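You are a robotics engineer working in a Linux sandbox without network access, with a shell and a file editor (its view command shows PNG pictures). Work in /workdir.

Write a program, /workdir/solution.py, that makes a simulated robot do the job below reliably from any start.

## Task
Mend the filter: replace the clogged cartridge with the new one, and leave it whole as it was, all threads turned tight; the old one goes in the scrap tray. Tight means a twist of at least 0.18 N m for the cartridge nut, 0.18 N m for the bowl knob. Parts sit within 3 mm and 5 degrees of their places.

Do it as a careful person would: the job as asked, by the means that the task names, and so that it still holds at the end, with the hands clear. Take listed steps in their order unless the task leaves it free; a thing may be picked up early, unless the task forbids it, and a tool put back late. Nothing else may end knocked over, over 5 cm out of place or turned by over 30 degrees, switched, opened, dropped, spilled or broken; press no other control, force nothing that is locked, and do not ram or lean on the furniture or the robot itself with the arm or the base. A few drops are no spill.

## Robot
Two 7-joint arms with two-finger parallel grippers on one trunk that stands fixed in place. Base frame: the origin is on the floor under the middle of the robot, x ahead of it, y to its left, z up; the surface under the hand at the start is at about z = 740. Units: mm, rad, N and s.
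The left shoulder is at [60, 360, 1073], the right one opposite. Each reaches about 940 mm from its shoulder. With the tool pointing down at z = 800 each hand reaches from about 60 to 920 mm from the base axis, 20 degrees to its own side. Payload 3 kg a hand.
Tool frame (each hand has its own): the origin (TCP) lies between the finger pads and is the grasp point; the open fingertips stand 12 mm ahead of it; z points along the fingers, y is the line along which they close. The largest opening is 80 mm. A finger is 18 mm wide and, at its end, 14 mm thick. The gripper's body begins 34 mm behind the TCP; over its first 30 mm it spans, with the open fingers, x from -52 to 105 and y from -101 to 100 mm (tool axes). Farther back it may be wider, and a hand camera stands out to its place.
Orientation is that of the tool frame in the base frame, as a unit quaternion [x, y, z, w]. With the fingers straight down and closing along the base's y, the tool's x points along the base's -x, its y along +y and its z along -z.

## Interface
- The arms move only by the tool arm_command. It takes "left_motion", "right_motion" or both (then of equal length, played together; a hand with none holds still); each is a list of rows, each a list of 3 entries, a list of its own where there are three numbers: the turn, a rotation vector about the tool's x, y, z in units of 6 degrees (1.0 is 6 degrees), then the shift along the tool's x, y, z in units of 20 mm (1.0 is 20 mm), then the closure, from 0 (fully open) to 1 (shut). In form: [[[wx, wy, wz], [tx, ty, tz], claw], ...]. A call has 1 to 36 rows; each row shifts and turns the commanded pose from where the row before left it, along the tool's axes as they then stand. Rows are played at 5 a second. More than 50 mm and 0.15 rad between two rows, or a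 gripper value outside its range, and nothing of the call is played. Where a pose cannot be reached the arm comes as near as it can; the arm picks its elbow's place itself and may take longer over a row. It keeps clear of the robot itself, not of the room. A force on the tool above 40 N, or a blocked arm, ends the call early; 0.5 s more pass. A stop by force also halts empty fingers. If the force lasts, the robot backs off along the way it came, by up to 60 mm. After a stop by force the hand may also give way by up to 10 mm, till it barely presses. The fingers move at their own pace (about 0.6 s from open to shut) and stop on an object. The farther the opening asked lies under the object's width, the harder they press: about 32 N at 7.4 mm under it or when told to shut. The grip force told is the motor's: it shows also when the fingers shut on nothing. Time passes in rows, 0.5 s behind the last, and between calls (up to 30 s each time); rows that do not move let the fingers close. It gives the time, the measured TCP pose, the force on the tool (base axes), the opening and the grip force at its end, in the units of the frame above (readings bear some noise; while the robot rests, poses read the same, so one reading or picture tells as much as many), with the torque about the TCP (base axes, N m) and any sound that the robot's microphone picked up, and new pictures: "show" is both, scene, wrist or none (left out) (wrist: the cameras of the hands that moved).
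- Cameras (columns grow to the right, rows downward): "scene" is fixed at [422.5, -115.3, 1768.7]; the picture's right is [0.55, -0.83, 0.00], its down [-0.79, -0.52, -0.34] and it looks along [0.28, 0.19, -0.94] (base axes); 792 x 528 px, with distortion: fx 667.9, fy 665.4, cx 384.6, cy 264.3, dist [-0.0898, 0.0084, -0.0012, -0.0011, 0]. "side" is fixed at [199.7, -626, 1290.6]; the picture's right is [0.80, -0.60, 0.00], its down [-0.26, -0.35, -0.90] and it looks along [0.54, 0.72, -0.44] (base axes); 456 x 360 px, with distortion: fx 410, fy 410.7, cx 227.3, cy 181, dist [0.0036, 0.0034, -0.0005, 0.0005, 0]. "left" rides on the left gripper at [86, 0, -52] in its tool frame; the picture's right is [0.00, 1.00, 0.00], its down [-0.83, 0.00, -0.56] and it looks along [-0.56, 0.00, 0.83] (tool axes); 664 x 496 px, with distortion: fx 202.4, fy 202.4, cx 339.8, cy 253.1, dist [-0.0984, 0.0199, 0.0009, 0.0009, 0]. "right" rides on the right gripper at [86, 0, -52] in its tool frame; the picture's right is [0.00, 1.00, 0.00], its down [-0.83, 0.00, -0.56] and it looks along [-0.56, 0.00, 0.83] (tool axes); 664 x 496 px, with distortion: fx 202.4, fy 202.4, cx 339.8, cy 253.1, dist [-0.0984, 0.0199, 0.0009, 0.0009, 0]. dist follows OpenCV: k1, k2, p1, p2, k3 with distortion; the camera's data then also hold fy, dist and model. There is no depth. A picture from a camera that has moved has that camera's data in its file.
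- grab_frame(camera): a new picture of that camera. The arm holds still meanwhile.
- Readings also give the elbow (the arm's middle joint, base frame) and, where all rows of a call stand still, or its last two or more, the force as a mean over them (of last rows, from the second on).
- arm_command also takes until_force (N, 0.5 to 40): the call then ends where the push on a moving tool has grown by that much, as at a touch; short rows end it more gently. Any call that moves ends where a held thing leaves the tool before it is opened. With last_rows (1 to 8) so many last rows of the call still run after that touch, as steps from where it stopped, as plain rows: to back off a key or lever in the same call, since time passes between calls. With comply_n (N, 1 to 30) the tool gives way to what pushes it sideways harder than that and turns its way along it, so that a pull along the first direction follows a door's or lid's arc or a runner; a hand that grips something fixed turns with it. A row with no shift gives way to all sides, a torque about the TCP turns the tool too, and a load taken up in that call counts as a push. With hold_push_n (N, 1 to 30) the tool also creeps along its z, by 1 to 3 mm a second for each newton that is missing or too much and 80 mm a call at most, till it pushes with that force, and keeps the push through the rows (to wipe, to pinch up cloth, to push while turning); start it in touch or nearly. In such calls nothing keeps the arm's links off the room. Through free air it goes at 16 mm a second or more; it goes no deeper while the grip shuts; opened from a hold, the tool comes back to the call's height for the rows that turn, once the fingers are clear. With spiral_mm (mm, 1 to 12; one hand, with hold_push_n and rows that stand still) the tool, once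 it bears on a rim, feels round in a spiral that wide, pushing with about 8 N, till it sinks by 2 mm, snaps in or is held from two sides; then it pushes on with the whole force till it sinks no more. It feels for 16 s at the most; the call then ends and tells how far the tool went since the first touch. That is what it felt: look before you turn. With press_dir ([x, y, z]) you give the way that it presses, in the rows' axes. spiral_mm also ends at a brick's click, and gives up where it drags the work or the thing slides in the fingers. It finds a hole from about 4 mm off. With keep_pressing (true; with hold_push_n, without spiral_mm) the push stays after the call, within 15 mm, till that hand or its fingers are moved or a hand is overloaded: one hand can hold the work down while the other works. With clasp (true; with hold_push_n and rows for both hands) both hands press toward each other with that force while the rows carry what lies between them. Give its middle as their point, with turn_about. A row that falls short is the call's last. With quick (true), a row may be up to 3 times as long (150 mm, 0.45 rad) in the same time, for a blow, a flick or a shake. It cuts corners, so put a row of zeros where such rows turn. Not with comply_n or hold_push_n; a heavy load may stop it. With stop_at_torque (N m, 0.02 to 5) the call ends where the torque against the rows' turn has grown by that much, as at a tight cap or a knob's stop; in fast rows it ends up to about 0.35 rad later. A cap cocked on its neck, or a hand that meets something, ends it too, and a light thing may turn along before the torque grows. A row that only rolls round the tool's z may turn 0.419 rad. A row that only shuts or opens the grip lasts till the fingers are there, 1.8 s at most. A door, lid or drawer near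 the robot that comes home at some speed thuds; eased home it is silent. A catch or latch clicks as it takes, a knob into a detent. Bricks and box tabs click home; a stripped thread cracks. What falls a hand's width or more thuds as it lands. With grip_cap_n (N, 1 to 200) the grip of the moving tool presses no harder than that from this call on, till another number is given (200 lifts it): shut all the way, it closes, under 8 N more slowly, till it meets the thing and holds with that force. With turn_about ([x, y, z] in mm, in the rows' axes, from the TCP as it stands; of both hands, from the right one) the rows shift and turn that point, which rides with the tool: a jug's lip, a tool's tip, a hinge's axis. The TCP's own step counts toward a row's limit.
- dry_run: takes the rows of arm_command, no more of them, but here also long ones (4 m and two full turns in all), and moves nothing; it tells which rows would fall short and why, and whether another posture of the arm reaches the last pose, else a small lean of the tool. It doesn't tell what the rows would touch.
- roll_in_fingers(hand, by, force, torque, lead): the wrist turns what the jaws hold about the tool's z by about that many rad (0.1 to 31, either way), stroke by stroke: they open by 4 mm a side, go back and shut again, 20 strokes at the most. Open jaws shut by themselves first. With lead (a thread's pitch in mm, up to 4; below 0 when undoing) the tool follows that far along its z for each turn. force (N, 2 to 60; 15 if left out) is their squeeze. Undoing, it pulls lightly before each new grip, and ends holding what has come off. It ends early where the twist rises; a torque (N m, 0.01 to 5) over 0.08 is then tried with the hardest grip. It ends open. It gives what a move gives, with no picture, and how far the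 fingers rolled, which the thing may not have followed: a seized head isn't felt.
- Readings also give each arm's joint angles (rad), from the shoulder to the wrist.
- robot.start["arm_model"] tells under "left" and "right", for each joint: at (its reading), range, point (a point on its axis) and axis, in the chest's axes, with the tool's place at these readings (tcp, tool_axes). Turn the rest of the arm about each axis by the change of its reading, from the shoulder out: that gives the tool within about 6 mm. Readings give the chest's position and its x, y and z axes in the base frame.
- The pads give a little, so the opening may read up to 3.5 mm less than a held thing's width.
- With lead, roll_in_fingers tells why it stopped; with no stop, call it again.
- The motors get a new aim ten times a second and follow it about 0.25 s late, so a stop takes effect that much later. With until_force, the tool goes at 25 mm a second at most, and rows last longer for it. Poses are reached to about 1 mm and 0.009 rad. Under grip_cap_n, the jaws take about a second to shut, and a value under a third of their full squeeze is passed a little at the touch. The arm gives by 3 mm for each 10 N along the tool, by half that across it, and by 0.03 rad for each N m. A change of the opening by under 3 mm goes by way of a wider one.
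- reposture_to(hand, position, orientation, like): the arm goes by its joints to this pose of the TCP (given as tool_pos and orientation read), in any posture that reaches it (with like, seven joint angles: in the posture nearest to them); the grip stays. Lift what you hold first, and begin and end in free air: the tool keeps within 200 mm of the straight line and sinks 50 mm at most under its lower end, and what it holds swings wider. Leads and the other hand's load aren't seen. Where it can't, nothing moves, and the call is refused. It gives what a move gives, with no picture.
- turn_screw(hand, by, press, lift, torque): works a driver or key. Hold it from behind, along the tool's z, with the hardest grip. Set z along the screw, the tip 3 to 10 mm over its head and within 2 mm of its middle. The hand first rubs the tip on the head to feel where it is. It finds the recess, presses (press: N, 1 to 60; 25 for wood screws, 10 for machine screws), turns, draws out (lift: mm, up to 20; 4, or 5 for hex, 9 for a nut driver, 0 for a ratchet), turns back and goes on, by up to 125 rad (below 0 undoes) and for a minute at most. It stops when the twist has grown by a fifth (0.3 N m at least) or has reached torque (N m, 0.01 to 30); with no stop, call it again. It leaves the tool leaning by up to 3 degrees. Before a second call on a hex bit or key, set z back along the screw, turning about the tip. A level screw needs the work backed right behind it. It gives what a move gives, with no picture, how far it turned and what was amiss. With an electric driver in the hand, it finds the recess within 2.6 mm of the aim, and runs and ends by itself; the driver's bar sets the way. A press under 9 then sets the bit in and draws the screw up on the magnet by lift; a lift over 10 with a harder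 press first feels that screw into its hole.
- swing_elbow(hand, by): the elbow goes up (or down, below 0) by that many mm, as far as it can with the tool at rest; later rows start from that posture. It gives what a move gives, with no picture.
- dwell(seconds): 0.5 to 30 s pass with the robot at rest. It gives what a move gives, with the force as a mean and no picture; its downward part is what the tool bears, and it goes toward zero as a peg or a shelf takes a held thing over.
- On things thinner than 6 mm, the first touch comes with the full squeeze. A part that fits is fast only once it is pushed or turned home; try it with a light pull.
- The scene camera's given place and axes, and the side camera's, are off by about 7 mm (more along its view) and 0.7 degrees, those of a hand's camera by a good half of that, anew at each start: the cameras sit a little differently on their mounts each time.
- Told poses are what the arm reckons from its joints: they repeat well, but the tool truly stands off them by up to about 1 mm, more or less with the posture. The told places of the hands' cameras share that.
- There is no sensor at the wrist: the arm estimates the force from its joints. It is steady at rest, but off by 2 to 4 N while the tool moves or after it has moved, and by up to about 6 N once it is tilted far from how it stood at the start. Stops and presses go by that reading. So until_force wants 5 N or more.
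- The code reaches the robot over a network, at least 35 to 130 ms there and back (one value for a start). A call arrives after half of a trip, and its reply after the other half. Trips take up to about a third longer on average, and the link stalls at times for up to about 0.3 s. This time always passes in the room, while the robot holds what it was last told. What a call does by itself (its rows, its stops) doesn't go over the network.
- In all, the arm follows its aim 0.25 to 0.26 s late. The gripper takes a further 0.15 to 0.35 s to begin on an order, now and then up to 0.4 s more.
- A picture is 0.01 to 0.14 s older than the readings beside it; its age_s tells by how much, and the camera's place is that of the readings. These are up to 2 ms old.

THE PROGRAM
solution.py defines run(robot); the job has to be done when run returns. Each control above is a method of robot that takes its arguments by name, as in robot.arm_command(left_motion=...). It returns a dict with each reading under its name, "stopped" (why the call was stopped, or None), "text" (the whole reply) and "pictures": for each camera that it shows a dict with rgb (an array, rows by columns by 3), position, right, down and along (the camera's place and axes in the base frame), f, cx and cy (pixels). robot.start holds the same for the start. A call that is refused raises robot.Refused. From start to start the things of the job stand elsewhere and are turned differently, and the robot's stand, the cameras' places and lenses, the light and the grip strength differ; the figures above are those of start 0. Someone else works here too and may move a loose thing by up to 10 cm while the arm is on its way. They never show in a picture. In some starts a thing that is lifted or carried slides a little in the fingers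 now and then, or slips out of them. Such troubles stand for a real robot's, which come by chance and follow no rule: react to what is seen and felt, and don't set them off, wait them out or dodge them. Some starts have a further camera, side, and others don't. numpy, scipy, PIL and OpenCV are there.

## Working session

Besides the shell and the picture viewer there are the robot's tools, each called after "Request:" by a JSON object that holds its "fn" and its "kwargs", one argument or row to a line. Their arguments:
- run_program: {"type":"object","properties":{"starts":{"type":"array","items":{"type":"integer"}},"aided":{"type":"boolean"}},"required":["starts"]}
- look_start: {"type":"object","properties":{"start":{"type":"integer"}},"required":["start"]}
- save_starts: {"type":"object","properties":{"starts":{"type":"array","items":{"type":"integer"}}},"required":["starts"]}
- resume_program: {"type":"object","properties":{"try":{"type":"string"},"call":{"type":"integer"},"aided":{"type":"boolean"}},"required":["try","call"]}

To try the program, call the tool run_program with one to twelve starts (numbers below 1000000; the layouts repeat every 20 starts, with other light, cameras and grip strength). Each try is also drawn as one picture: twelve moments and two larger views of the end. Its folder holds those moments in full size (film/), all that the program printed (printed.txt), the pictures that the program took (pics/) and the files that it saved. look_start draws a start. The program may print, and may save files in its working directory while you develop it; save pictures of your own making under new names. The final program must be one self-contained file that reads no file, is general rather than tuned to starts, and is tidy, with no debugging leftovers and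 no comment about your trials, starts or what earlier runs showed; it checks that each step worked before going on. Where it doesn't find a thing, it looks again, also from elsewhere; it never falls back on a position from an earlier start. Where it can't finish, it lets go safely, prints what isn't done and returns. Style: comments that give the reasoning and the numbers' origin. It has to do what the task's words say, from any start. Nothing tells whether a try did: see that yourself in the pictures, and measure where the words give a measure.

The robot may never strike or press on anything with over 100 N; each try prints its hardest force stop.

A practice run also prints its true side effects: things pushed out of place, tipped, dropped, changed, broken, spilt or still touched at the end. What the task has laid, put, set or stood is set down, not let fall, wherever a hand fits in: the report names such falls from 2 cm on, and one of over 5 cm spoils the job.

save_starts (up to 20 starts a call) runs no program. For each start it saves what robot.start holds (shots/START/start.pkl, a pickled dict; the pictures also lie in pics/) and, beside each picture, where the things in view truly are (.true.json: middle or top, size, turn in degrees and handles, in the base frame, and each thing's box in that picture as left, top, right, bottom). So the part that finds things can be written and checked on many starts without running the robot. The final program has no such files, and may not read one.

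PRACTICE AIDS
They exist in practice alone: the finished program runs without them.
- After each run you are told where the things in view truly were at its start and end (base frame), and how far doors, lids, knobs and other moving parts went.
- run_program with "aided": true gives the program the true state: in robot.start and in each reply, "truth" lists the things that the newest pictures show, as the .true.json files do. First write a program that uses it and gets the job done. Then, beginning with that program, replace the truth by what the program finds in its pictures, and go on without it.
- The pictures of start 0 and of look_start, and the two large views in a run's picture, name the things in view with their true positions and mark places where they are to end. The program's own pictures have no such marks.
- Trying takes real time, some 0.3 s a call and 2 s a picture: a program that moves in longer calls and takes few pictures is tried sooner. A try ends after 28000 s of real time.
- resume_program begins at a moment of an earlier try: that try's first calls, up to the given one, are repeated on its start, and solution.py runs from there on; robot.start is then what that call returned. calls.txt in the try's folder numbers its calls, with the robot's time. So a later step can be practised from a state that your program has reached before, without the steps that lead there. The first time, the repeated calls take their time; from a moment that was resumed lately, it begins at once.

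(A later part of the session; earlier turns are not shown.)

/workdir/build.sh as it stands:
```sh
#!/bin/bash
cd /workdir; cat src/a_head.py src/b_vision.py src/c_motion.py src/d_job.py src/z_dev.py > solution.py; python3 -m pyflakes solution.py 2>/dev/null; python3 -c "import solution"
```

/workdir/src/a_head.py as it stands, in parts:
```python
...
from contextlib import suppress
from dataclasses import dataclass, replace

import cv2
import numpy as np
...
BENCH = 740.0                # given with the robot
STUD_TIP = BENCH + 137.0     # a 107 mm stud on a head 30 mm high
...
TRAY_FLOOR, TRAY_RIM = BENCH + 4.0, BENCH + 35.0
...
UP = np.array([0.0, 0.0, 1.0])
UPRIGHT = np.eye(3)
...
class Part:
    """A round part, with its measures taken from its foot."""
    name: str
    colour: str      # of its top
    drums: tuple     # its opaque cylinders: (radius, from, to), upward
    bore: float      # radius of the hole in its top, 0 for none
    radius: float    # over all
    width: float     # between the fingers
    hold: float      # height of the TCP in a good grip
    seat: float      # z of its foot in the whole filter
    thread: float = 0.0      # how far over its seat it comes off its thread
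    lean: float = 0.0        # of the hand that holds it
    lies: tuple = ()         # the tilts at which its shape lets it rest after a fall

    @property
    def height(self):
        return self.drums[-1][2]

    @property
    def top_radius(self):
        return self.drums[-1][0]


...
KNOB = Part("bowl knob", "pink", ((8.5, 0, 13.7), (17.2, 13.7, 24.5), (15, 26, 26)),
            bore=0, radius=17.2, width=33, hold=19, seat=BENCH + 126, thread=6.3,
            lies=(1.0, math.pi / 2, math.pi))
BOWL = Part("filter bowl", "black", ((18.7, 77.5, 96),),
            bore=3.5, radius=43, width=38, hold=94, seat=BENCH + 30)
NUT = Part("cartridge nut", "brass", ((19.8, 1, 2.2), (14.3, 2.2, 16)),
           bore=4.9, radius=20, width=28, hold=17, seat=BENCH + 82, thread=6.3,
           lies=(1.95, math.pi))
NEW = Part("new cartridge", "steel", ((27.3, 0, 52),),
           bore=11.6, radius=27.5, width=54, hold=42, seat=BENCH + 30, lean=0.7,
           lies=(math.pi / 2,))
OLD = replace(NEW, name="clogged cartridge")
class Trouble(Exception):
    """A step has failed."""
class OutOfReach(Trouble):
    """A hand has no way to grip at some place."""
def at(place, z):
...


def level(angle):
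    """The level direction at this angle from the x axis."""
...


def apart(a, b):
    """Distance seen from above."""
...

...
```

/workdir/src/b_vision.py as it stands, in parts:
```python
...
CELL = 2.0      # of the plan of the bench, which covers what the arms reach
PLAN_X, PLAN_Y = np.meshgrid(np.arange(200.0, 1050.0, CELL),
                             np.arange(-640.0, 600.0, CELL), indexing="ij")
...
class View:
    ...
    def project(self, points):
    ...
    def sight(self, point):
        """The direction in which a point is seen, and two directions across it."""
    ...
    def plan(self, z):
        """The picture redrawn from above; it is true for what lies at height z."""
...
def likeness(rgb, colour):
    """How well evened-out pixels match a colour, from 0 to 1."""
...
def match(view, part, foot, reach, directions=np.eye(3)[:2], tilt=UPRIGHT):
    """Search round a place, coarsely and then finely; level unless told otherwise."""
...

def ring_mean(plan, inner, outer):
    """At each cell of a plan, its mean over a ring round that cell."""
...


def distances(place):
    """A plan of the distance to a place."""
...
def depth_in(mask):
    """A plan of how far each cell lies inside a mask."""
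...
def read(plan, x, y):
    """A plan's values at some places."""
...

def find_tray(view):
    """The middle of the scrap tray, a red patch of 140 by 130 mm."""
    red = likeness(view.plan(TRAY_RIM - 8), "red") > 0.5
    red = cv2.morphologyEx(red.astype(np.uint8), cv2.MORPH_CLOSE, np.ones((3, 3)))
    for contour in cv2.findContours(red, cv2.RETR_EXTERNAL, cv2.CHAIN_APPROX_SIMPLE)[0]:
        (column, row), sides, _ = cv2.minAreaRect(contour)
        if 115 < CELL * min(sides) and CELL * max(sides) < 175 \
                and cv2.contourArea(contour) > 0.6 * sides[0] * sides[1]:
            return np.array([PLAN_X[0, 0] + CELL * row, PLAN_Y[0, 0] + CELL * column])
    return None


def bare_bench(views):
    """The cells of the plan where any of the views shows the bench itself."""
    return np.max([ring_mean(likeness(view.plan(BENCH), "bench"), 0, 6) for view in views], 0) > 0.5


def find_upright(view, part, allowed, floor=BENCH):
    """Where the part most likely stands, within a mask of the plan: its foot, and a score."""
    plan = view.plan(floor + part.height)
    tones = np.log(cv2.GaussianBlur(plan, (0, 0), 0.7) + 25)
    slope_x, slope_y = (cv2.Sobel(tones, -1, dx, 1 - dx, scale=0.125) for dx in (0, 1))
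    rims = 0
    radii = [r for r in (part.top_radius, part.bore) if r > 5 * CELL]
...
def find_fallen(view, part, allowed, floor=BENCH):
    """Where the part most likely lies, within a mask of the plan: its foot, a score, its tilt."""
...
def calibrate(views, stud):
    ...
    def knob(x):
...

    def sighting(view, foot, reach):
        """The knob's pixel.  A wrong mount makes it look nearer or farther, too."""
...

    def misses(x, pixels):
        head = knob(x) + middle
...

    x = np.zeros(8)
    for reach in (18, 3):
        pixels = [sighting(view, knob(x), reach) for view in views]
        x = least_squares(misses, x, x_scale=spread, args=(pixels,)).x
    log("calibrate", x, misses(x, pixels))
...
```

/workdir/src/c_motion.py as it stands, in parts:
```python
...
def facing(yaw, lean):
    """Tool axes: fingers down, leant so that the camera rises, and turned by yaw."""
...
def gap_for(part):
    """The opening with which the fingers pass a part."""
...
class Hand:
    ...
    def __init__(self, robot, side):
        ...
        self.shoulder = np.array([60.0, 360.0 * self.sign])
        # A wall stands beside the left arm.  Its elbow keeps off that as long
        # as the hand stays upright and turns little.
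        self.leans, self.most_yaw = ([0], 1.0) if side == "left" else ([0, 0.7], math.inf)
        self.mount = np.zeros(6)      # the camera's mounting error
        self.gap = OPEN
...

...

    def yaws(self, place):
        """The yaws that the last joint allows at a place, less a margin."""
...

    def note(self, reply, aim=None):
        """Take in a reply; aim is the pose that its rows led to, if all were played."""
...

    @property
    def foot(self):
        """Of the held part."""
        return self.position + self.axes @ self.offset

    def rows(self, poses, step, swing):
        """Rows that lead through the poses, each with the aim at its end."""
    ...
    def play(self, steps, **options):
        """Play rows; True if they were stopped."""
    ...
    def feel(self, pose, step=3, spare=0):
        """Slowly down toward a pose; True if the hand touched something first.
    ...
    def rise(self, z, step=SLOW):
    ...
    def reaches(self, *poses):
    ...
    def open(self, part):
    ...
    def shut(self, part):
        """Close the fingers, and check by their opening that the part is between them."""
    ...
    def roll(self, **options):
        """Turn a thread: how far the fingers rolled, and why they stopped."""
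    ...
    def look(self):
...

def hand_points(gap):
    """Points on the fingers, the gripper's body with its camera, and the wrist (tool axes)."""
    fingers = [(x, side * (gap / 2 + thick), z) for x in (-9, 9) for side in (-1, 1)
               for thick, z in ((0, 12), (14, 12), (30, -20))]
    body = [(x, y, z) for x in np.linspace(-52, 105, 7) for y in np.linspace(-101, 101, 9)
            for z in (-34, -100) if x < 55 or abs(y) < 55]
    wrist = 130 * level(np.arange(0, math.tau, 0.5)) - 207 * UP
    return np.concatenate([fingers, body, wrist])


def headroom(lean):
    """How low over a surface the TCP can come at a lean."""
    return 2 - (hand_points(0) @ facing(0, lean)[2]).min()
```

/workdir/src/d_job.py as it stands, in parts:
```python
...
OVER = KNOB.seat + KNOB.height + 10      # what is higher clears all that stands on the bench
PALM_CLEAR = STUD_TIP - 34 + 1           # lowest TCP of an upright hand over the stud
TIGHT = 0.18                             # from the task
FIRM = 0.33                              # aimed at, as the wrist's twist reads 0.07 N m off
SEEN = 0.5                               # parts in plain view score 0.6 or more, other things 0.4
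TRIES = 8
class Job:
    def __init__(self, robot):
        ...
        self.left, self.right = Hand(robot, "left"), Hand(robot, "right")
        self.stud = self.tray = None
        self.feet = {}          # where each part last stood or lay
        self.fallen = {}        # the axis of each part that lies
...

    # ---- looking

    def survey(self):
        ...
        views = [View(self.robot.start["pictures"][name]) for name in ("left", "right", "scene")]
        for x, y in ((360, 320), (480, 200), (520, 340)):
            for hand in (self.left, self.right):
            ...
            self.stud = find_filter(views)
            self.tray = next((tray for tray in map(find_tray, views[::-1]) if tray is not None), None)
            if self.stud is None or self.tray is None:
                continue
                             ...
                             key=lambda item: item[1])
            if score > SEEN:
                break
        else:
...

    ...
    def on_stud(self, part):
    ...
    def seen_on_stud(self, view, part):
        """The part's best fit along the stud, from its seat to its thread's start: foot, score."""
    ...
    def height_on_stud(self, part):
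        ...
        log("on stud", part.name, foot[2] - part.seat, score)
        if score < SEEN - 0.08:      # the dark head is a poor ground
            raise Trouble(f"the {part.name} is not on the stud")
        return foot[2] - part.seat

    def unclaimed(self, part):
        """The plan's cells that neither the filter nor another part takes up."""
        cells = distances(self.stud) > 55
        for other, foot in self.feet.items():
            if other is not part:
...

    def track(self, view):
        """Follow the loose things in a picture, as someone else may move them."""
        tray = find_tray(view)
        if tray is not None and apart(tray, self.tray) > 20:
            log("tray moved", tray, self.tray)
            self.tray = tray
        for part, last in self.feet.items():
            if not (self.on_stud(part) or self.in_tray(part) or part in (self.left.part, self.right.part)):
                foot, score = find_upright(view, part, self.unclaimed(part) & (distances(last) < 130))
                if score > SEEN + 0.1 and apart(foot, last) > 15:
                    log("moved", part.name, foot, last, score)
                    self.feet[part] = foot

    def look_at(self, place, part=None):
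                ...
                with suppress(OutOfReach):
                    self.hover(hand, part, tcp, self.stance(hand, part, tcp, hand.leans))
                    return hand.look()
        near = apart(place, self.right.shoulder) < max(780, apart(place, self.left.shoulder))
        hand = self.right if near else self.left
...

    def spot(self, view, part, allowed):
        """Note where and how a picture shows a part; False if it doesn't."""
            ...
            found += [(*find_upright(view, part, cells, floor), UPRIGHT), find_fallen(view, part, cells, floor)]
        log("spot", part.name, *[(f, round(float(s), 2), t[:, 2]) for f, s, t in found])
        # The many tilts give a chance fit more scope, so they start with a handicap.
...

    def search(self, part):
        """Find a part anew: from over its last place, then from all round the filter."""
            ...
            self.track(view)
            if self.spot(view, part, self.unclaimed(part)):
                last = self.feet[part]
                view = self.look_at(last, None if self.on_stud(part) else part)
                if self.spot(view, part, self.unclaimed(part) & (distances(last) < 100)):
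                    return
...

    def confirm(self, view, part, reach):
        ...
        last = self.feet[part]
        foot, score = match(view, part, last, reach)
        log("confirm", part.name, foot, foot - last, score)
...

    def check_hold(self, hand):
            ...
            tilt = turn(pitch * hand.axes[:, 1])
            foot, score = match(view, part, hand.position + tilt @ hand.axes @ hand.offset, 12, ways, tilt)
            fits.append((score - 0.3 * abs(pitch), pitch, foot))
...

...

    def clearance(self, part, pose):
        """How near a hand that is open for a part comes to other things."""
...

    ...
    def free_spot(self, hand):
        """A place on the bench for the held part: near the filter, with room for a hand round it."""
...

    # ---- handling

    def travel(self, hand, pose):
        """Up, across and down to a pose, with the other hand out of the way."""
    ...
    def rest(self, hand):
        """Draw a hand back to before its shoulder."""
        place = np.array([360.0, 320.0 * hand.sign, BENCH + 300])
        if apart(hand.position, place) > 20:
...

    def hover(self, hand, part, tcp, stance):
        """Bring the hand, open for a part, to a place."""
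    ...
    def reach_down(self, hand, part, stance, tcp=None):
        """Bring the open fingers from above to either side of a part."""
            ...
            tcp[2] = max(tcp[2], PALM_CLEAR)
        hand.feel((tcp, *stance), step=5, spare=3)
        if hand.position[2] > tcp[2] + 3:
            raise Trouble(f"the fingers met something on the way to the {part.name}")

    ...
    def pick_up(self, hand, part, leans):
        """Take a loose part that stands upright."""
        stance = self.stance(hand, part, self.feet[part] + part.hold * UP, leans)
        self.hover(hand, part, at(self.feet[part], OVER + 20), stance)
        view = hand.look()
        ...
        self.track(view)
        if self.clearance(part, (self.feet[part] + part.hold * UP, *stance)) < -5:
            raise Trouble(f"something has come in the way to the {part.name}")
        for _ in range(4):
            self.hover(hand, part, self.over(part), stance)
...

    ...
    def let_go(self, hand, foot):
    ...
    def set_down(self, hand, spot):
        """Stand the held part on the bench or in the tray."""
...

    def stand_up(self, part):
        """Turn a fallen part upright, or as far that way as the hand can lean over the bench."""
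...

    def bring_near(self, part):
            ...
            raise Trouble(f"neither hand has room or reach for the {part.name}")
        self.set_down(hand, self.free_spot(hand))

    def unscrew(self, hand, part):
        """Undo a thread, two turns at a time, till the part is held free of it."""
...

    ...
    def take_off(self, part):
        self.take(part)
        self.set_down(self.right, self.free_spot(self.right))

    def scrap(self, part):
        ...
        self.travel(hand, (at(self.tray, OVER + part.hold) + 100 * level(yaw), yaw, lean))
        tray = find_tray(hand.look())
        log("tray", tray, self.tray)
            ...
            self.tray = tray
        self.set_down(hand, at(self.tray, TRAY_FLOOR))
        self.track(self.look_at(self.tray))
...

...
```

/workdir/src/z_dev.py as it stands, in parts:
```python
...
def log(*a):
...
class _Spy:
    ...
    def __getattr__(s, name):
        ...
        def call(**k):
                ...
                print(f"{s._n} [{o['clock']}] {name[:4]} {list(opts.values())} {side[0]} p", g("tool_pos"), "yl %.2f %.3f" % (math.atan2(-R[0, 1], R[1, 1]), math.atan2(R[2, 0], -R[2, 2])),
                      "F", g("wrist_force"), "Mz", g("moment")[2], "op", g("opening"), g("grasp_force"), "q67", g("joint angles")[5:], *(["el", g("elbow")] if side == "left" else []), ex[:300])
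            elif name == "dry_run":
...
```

View /workdir/v/a.png

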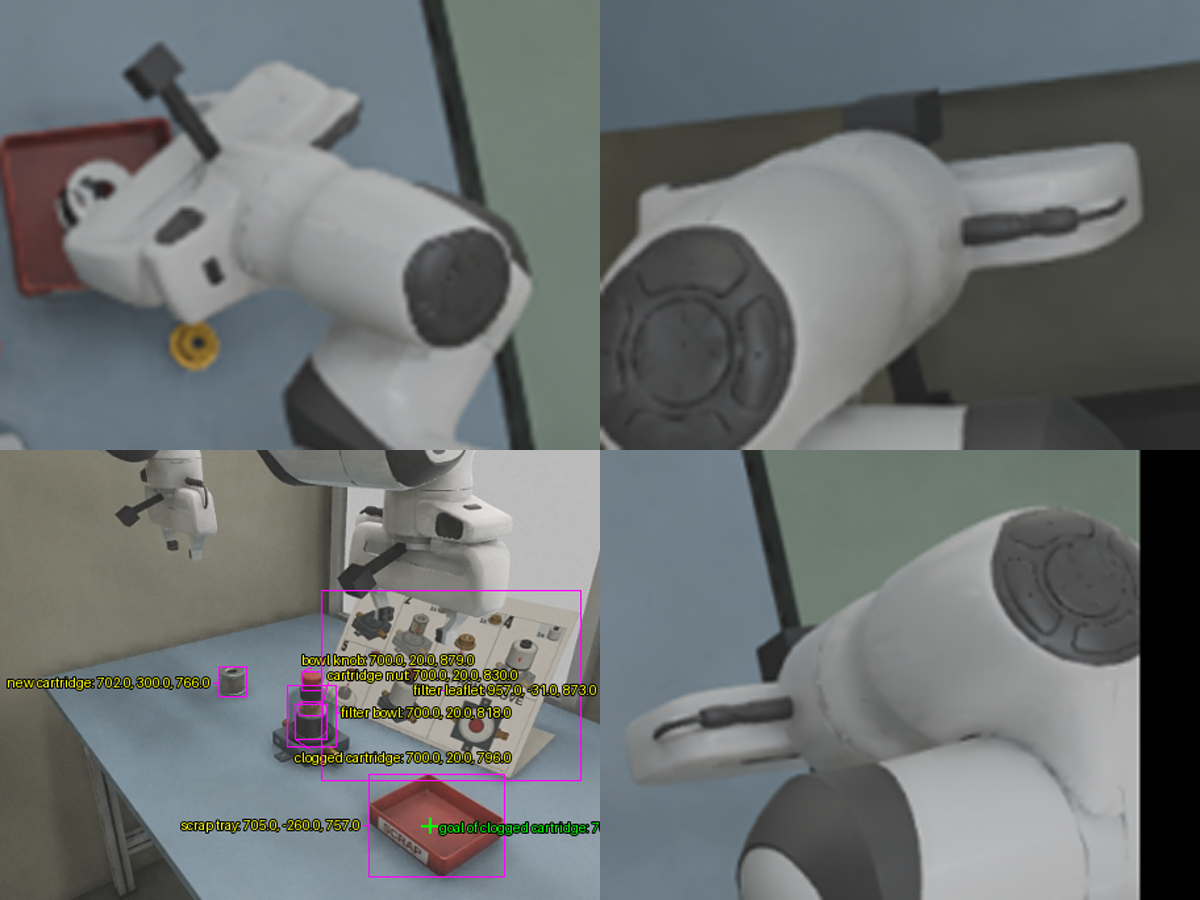

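```bash
cd /workdir && cp -r src old/src_014 && python3 - <<'E'
def edit(p,*pairs):
    s=open(p).read()
    for a,b in pairs:
        if isinstance(a,tuple):
            i=s.index(a[0]); j=s.index(a[1],i+1) if a[1] else len(s); s=s[:i]+b+s[j:]
        else:
            assert a in s,a; s=s.replace(a,b)
    open(p,'w').write(s)
open('ed.py','w').write('''def edit(p,*pairs):
    s=open(p).read()
    for a,b in pairs:
        if isinstance(a,tuple):
            i=s.index(a[0]); j=s.index(a[1],i+1) if a[1] else len(s); s=s[:i]+b+s[j:]
        else:
            assert a in s,a; s=s.replace(a,b)
    open(p,'w').write(s)
''')
edit('src/a_head.py',
('''    seat: float      # z of its foot in the whole filter
''','''    seat: float      # z of its foot in the whole filter
    sure: float      # the score from which a match in a picture is the part itself
'''),
('seat=BENCH + 126, thread=6.3,\n            lies','seat=BENCH + 126, sure=0.6, thread=6.3,\n            lies'),
('hold=94, seat=BENCH + 30)','hold=94, seat=BENCH + 30, sure=0.44)'),
('seat=BENCH + 82, thread','seat=BENCH + 82, sure=0.6, thread'),
('seat=BENCH + 30, lean','seat=BENCH + 30, sure=0.56, lean'))

edit('src/b_vision.py',
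('''def ring_mean(''','''def match_by_sight(view, part, foot, reach, depth=8):
    """Like match, but only the line of sight counts, not how near the part looks.

    A camera that sits wrongly along its view makes it look too large or small."""
    ray, *sideways = view.sight(foot + part.height * UP)
    seen, score = max((match(view, part, foot + along * ray, reach, sideways)
                       for along in np.linspace(-depth, depth, 9)), key=lambda fit: fit[1])
    ray = seen + 0.8 * part.height * UP - view.eye      # its edges lie mostly near its top
    return seen + ray * (foot[2] - seen[2]) / ray[2], score


def ring_mean('''),
(('def find_tray(','def bare_bench'),'''def find_tray(view):
    """The corners of the scrap tray, a red patch of 140 by 130 mm."""
    red = likeness(view.plan(TRAY_RIM - 8), "red") > 0.5
    red = cv2.morphologyEx(red.astype(np.uint8), cv2.MORPH_CLOSE, np.ones((3, 3)))
    for contour in cv2.findContours(red, cv2.RETR_EXTERNAL, cv2.CHAIN_APPROX_SIMPLE)[0]:
        box = cv2.minAreaRect(contour)
        short, long = sorted(box[1])
        if 115 < CELL * short and CELL * long < 175 and cv2.contourArea(contour) > 0.6 * short * long:
            return CELL * cv2.boxPoints(box)[:, ::-1] + [PLAN_X[0, 0], PLAN_Y[0, 0]]
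    return None


def within(corners, margin):
    """The plan's cells inside a rectangle that is widened by a margin."""
    cells = True
    for side in np.diff(corners[:3], axis=0):
        length = np.linalg.norm(side)
        along = (np.dstack([PLAN_X, PLAN_Y]) - corners.mean(0)) @ side / length
        cells &= abs(along) < length / 2 + margin
    return cells


'''),
(('    def sighting(','    def misses('),''),
('''        pixels = [sighting(view, knob(x), reach) for view in views]
''','''        foot = knob(x)
        pixels = [view.project(match_by_sight(view, KNOB, foot, reach, reach)[0] + middle) for view in views]
'''))

edit('src/c_motion.py',
(('        # A wall stands beside','        self.mount'),''),
(('    def yaws(','    def note('),'''    def stances(self, place, leans):
        """The pairs of yaw and lean, out of some leans, that suit the arm at a place."""
        if apart(place, self.shoulder) > 860:
            return []
        bearing = self.bearing(place)
        if self.side == "left":
            # A wall stands beside this arm.  The elbow keeps off it as long as
            # the hand stays upright and turns little.
            return [(yaw, 0) for yaw in np.arange(-1.0, 1.05, 0.1)]
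        # A hand that leans outward straightens the wrist, which may then flip, and
        # one that leans to the right lowers the forearm's bulge; so it leans left.
        # An upright one turns as far as the last joint does.
        stances = []
        for lean in leans:
            if lean:
                pointing = np.arange(0.85, 1.9 if abs(lean) > 0.5 else 3.5, 0.1)
                yaws = bearing + pointing - (math.pi if lean > 0 else 0)
            else:
                low, high = self.robot.start["arm_model"]["right"]["range"][6]
                yaws = bearing - np.arange(low + 0.15, high - 0.1, 0.1)
            stances += [(yaw, lean) for yaw in yaws]
        return stances

'''),
(('def hand_points(','def headroom'),'''def hand_points(gap):
    """Points all over the hand, 12 mm apart at most (tool axes)."""
    def box(*spans):
        ticks = [np.linspace(a, b, math.ceil(abs(b - a) / 12) + 1) for a, b in spans]
        return np.stack(np.meshgrid(*ticks), -1).reshape(-1, 3)

    fingers = [box((-9, 9), (side * gap / 2, side * (gap / 2 + thick)), span)
               for side in (-1, 1) for thick, span in ((14, (-10, 12)), (28, (-34, -14)))]
    body = box((-25, 25), (-103, 103), (-103, -34))
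    pod = box((-52, -25), (-28, 28), (-80, -34))
    camera = box((25, 105), (-20, 20), (-100, -34))
    wrist = [points[np.hypot(*points[:, :2].T) <= radius + 5]
             for radius, z in ((48, -103), (48, -120), (88, -135), (88, -160), (130, -207))
             for points in [box((-radius, radius), (-radius, radius), (z, z))]]
    return np.concatenate([*fingers, body, pod, camera, *wrist])


'''),
('def hand_points(gap):','@cache\ndef hand_points(gap):'))
edit('src/a_head.py',('from dataclasses import dataclass, replace\n','from dataclasses import dataclass, replace\nfrom functools import cache\n'))

edit('src/d_job.py',
('PALM_CLEAR = STUD_TIP - 34 + 1           #','PALM_CLEAR = STUD_TIP - 34 + 1.8         #'),
(('SEEN = 0.5','TRIES ='),'''LEANS = (0, -0.35, 0.35, 0.7)            # to choose from where room is short
REST = np.array([360.0, 320.0, BENCH + 300])      # of the left hand; the right one's is opposite
'''),
('''        self.stud = self.tray = None
''','''        self.stud = None        # its place
        self.rim = None         # the tray's corners
'''),
('''    # ---- looking
''','''    @property
    def tray(self):
        return self.rim.mean(0)

    # ---- looking
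'''),
('for x, y in ((360, 320), (480, 200), (520, 340)):','for x, y in (REST[:2], (480, 200), (520, 340)):'),
('self.tray = next((tray for tray in map(find_tray, views[::-1]) if tray is not None), None)','self.rim = next((rim for rim in map(find_tray, views[::-1]) if rim is not None), None)'),
('or self.tray is None:','or self.rim is None:'),
('if score > SEEN:\n                break','if score > NEW.sure:\n                break'),
('if score < SEEN - 0.08:      # the dark head is a poor ground','if score < part.sure:'),
('''        """The plan's cells that neither the filter nor another part takes up."""
        cells = distances(self.stud) > 55
''','''        """The plan's cells that neither the filter, the tray nor another part takes up."""
        cells = (distances(self.stud) > 55) & ~within(self.rim, 8)
'''),
(('        tray = find_tray(view)\n','        for part, last in'),'''        rim = find_tray(view)
        if rim is not None and apart(rim.mean(0), self.tray) > 20:
            log("tray moved", rim.mean(0), self.tray)
            self.rim = rim
'''),
('if score > SEEN + 0.1 and apart(foot, last) > 15:','if score > 0.65 and apart(foot, last) > 5:'),
('self.stance(hand, part, tcp, hand.leans)','self.stance(hand, part, tcp, LEANS)'),
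(('        near = apart(place, self.right.shoulder)','    def spot('),'''        right = apart(place, REST) > 220 and (place[1] < 0 or apart(place, self.right.shoulder) < 880)
        hand = self.right if right else self.left
        # The camera sees farther ahead than behind, so the hand stays a little short.
        reach = np.clip(apart(place, hand.shoulder) - 40, 330, 720)
        self.travel(hand, (at(hand.shoulder, OVER + 70) + reach * level(hand.bearing(place)), 0, 0))
        return hand.look()

'''),
(('    def spot(','        log("spot"'),'''    def spot(self, view, part, region):
        """Note where and how a picture shows a part in a region of the plan; False if it doesn't."""
        found = [(*self.seen_on_stud(view, part), UPRIGHT)]
        floors = [(BENCH, self.unclaimed(part))] + [(TRAY_FLOOR, within(self.rim, -15))] * (part is OLD)
        for floor, cells in floors:
            found += [(*find_upright(view, part, cells & region, floor), UPRIGHT),
                      find_fallen(view, part, cells & region, floor)]
'''),
('        if score < SEEN - 0.08:\n            return False','        if score < part.sure:\n            return False'),
('self.spot(view, part, self.unclaimed(part)):','self.spot(view, part, distances(place) < 400):'),
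('self.spot(view, part, self.unclaimed(part) & (distances(last) < 100))','self.spot(view, part, distances(last) < 100)'),
(('        foot, score = match(view, part, last, reach)','        self.feet[part] = foot'),'''        foot, score = match_by_sight(view, part, last, reach)
        log("confirm", part.name, foot, foot - last, score)
        if score < part.sure:
            raise Trouble(f"the {part.name} is not where it stood")
        other = find_fallen(view, part, distances(foot) < 25, last[2])[1]
        log("   fallen", other)
        if other > score + 0.03:
            raise Trouble(f"the {part.name} has fallen over")
'''),
('hand.axes @ hand.offset, 12, ways','hand.axes @ hand.offset, 16, ways'),
(('    def clearance(','    # ---- handling'),'''    def columns(self, part, tcp):
        """What a hand that grips a part has to keep off, as rows of x, y, radius and top."""
        things = [(*self.stud, 8, STUD_TIP), (*self.stud, 58, NEW.seat), (*self.stud, 85, NEW.seat - 2)]
        things += [(*foot[:2], other.radius, foot[2] + other.height) for other, foot in self.feet.items()
                   if other is not part]
        walls = [(*place, 6, TRAY_RIM) for a, b in zip(self.rim, np.roll(self.rim, 1, 0))
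                 for place in np.linspace(a, b, 14)]
        return np.array([thing for thing in things if apart(thing, tcp) > thing[2]] + walls)

    def clearance(self, part, pose):
        """How near a hand that is open for a part comes to other things."""
        x, y, z = (pose[0] + hand_points(gap_for(part)) @ facing(*pose[1:]).T).T
        # The leaflet leans back by 1 in 2, and the bench's front edge is no wall.
        gap = read(self.room, np.maximum(x - 0.45 * (z - BENCH), self.stud[0] - 150), y).min()
        for column_x, column_y, radius, top in self.columns(part, pose[0]):
            gap = min(gap, np.maximum(np.hypot(x - column_x, y - column_y) - radius, z - top).min())
        return gap

    def choose(self, hand, part, tcp, costs):
        """Of some stances with their costs, the best that has room and is within reach."""
        self.rest(self.left if hand is self.right else self.right)
        ranked = []
        for (yaw, lean), cost in costs.items():
            gap = self.clearance(part, (tcp, yaw, lean))
            if gap > 2:
                ranked.append((cost + abs(yaw - hand.yaw) / 20 + max(15 - gap, 0) / 5, yaw, lean))
        high = at(tcp, OVER + part.hold)
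        start = at(hand.aim, max(hand.aim[2], high[2])), hand.yaw, hand.lean
        for cost, yaw, lean in sorted(ranked):
            # The third pose overdoes the grip's, so that the joints keep some play.
            if hand.reaches(start, (high, yaw, lean), (tcp - 10 * UP, yaw - 0.08, 1.1 * lean),
                            (tcp, yaw + 0.08, lean)):
                log("stance", hand.side, part.name, yaw, lean, cost, self.clearance(part, (tcp, yaw, lean)))
                return yaw, lean
        log("no stance", hand.side, part.name, tcp, len(costs), len(ranked))
        raise OutOfReach(f"the {hand.side} hand has no room or reach for the {part.name}")

    def stance(self, hand, part, tcp, leans):
        """The best yaw, with one of some leans, for a grip whose heading is free."""
        across = hand.bearing(tcp) + 1.2 - math.pi      # the wrist is then well bent
        return self.choose(hand, part, tcp, {
            (yaw, lean): abs(yaw - (across if lean > 0.5 else 0)) + 4 * abs(lean)
            for yaw, lean in hand.stances(tcp, leans)})

    def free_spots(self, hand):
        """Places on the bench for the held part, best first: near the filter, with room round them."""
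        part = hand.part
        # The margins leave room for a hand even if the part is then moved by 100 mm.
        room = [self.bare - part.radius - 45, distances(self.stud) - 195, self.stud[0] - PLAN_X,
                depth_in(~within(self.rim, 0)) - 65 - part.radius, distances(REST) - 220,
                (760 if part.lean else 680) - distances(self.right.shoulder),
                740 - distances(hand.shoulder), distances(self.right.shoulder) - 330]
        for other, foot in self.feet.items():
            if other is not part and not self.on_stud(other):
                # The bowl stands higher than the palm of a hand that takes the nut or a cartridge.
                pair = {part, other}
                need = 190 if pair in ({BOWL, NUT}, {BOWL, NEW}) else 130 if NEW in pair else 100
                room.append(distances(foot) - need)
        cost = distances(self.stud + [0, 60 * hand.sign]) + 20 * np.maximum(-np.min(room, 0), 0)
        for _ in range(8):
            spot = np.array([PLAN_X.flat[cost.argmin()], PLAN_Y.flat[cost.argmin()], BENCH])
            cost[distances(spot) < 50] = np.inf
            # The right hand has to take it from there in the grip for the stud.
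            if any(self.clearance(part, (spot + part.hold * UP, *stance)) > 10
                   for stance in self.right.stances(spot, [part.lean])):
                yield spot

'''),
('place = np.array([360.0, 320.0 * hand.sign, BENCH + 300])','place = REST * [1, hand.sign, 1]'),
('''        hand.feel((tcp, *stance), step=5, spare=3)
        if hand.position[2] > tcp[2] + 3:
''','''        if hand.position[2] < tcp[2] + 7 or not hand.feel((tcp + 4 * UP, *stance), step=5):
            hand.feel((tcp, *stance), step=1.5, spare=3)
        if hand.position[2] > tcp[2] + 3:
'''),
(('        if self.clearance(part, (self.feet[part] + part.hold * UP, *stance)) < -5','        for _ in range(4)'),'''        stance = self.stance(hand, part, self.feet[part] + part.hold * UP, leans)
'''),
(('    def stand_up(','    def unscrew('),'''    def put_aside(self, hand, put=None):
        """Set the held part down on the first free spot that the hand can reach."""
        for spot in self.free_spots(hand):
            with suppress(OutOfReach):
                return (put or self.set_down)(hand, spot)
        raise Trouble(f"there is no room to put the {hand.part.name} down")

    def tip_down(self, hand, spot):
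        """Let go of a part that is held askew, as low over the bench as the hand can come."""
        part, tcp = hand.part, at(spot, BENCH + headroom(hand.slant))
        stance = self.stance(hand, part, tcp, [hand.slant])
        self.travel(hand, (at(spot, BENCH + part.height + 30), *stance))
        hand.feel((tcp, *stance))
        self.let_go(hand, spot)

    def stand_up(self, part):
        """Turn a fallen part upright, or as far that way as the hand can lean over the bench."""
        hand, axis = self.right, self.fallen[part]
        tilt, heading = math.acos(np.clip(axis[2], -1, 1)), math.atan2(axis[1], axis[0])
        tcp = self.feet[part] + part.hold * axis
        tcp[2] = max(tcp[2], BENCH + headroom(0.7))
        # The pads close across its axis.  More lean raises a top that points
        # to the camera's side, less lean one that points away from it.
        costs, slants = {}, {}
        for yaw, lean in hand.stances(tcp, LEANS):
            along = math.cos(yaw - heading) if tilt < 3 else -1
            if abs(along) > 0.98:
                slants[yaw, lean] = slant = np.clip(lean - math.copysign(tilt, along), -0.4, 1.0)
                costs[yaw, lean] = 50 * (1 - abs(along)) - 4 * abs(slant - lean) + abs(slant)
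        stance = self.choose(hand, part, tcp, costs)
        self.hover(hand, part, tcp + (part.radius + 25) * UP, stance)
        self.reach_down(hand, part, stance, tcp)
        hand.shut(part)
        hand.part, hand.slant = part, slants[stance]
        hand.offset = -part.hold * UP @ facing(0, hand.slant)
        del self.fallen[part]
        hand.rise(OVER + part.hold)
        self.put_aside(hand, self.tip_down)
        self.search(part)

    def bring_near(self, part):
        """Move a part, with either hand and in any grip, to where the right hand has room for it."""
        for hand in (self.right, self.left):
            with suppress(OutOfReach):
                self.pick_up(hand, part, LEANS)
                return self.put_aside(hand)
        raise Trouble(f"neither hand has room or reach for the {part.name}")

'''),
('self.set_down(self.right, self.free_spot(self.right))','self.put_aside(self.right)'),
('self.set_down(hand, self.free_spot(hand))','self.put_aside(hand)'),
(('        tray = find_tray(hand.look())','        self.set_down(hand, at(self.tray'),'''        rim = find_tray(hand.look())
        log("tray", rim is not None and rim.mean(0), self.tray)
        if rim is not None:
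            self.rim = rim
'''))
edit('src/z_dev.py',('''"q67", g("joint angles")[5:], *(["el", g("elbow")] if side == "left" else []), ex[:300])''','''"q", np.round(g("joint angles")[4:], 1).tolist(), "el", np.round(g("elbow")).astype(int).tolist(), ex[:300])'''))
E
./build.sh; python3 t3.py | grep start | cut -c1-90 | head -7; grep -h "## spot filter" runs/014*/printed.txt | sed -E 's/array//g; s/ +/ /g' | cut -c1-130
```

```text
012_start0 [-1.05 -2.12] [-0.1  -0.07] [0.71 0.82 0.42] [-0.03  0.16  0.11] 2.3 [-1.6 -0.6
012_start1 [2.61 1.96] [-0.26  0.29] [-1.49 -2.18 -2.21] [ 0.07 -0.05 -0.01] 2.2 [-0.6  0.
013_start10 [-3.41 -0.84] [0.14 0.01] [-0.33  2.16  3.48] [-0.08  0.13  0.1 ] 2.2 [-1.6 -0
013_start12 [ 2.12 -2.05] [ 0.27 -0.34] [ 1.3  -0.72 -2.36] [0.03 0.07 0.03] 2.1 [-1.  -0.
013_start13 [ 1.69 -3.04] [ 0.67 -0.56] [ 1.8  -0.57 -3.09] [0.02 0.11 0.04] 2.2 [-0.4 -0.
013_start18 [-1.81  1.26] [-0.16  0.99] [-1.09  0.35  3.63] [-0.04  0.07  0.07] 2.2 [-1.8 
013_start2 [-2.46  0.8 ] [-0.22  0.46] [-1.8   0.15  8.98] [-0.03  0.13  0.16] 2.2 [-1.8 -
 ## spot filter bowl (([649.89, -79.83, 773.6 ]), 0.46, ([0., 0., 1.])) (([ 477.4, -232.2, 740. ]), 0.69, ([0., 0., 1.])) (None, 0
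 ## spot filter bowl (([649.89, -79.83, 771.8 ]), 0.16, ([0., 0., 1.])) (([ 477.4, -232.2, 740. ]), 0.68, ([0., 0., 1.])) (None, 0
 ## spot filter bowl (([649.89, -79.83, 768. ]), 0.26, ([0., 0., 1.])) (([ 482.8, -216. , 740. ]), 0.65, ([0., 0., 1.])) (None, 0.
 ## spot filter bowl (([649.89, -79.83, 764.8 ]), 0.17, ([0., 0., 1.])) (([ 423.8, -243. , 740. ]), 0.57, ([0., 0., 1.])) (None, 0
 ## spot filter bowl (([649.89, -79.83, 773.4 ]), 0.17, ([0., 0., 1.])) (([ 400.8, -253.8, 740. ]), 0.6, ([0., 0., 1.])) (None, 0.
 ## spot filter bowl (([649.89, -79.83, 767.2 ]), 0.13, ([0., 0., 1.])) (([ 400.6, -253.6, 740. ]), 0.69, ([0., 0., 1.])) (None, 0
 ## spot filter bowl (([699.35, -80.32, 767.2 ]), 0.28, ([0., 0., 1.])) (([ 547.6, -195. , 740. ]), 0.69, ([0., 0., 1.])) (None, 0
 ## spot filter bowl (([699.35, -80.32, 766.8 ]), 0.28, ([0., 0., 1.])) (([ 549.6, -194.6, 740. ]), 0.67, ([0., 0., 1.])) (None, 0
```

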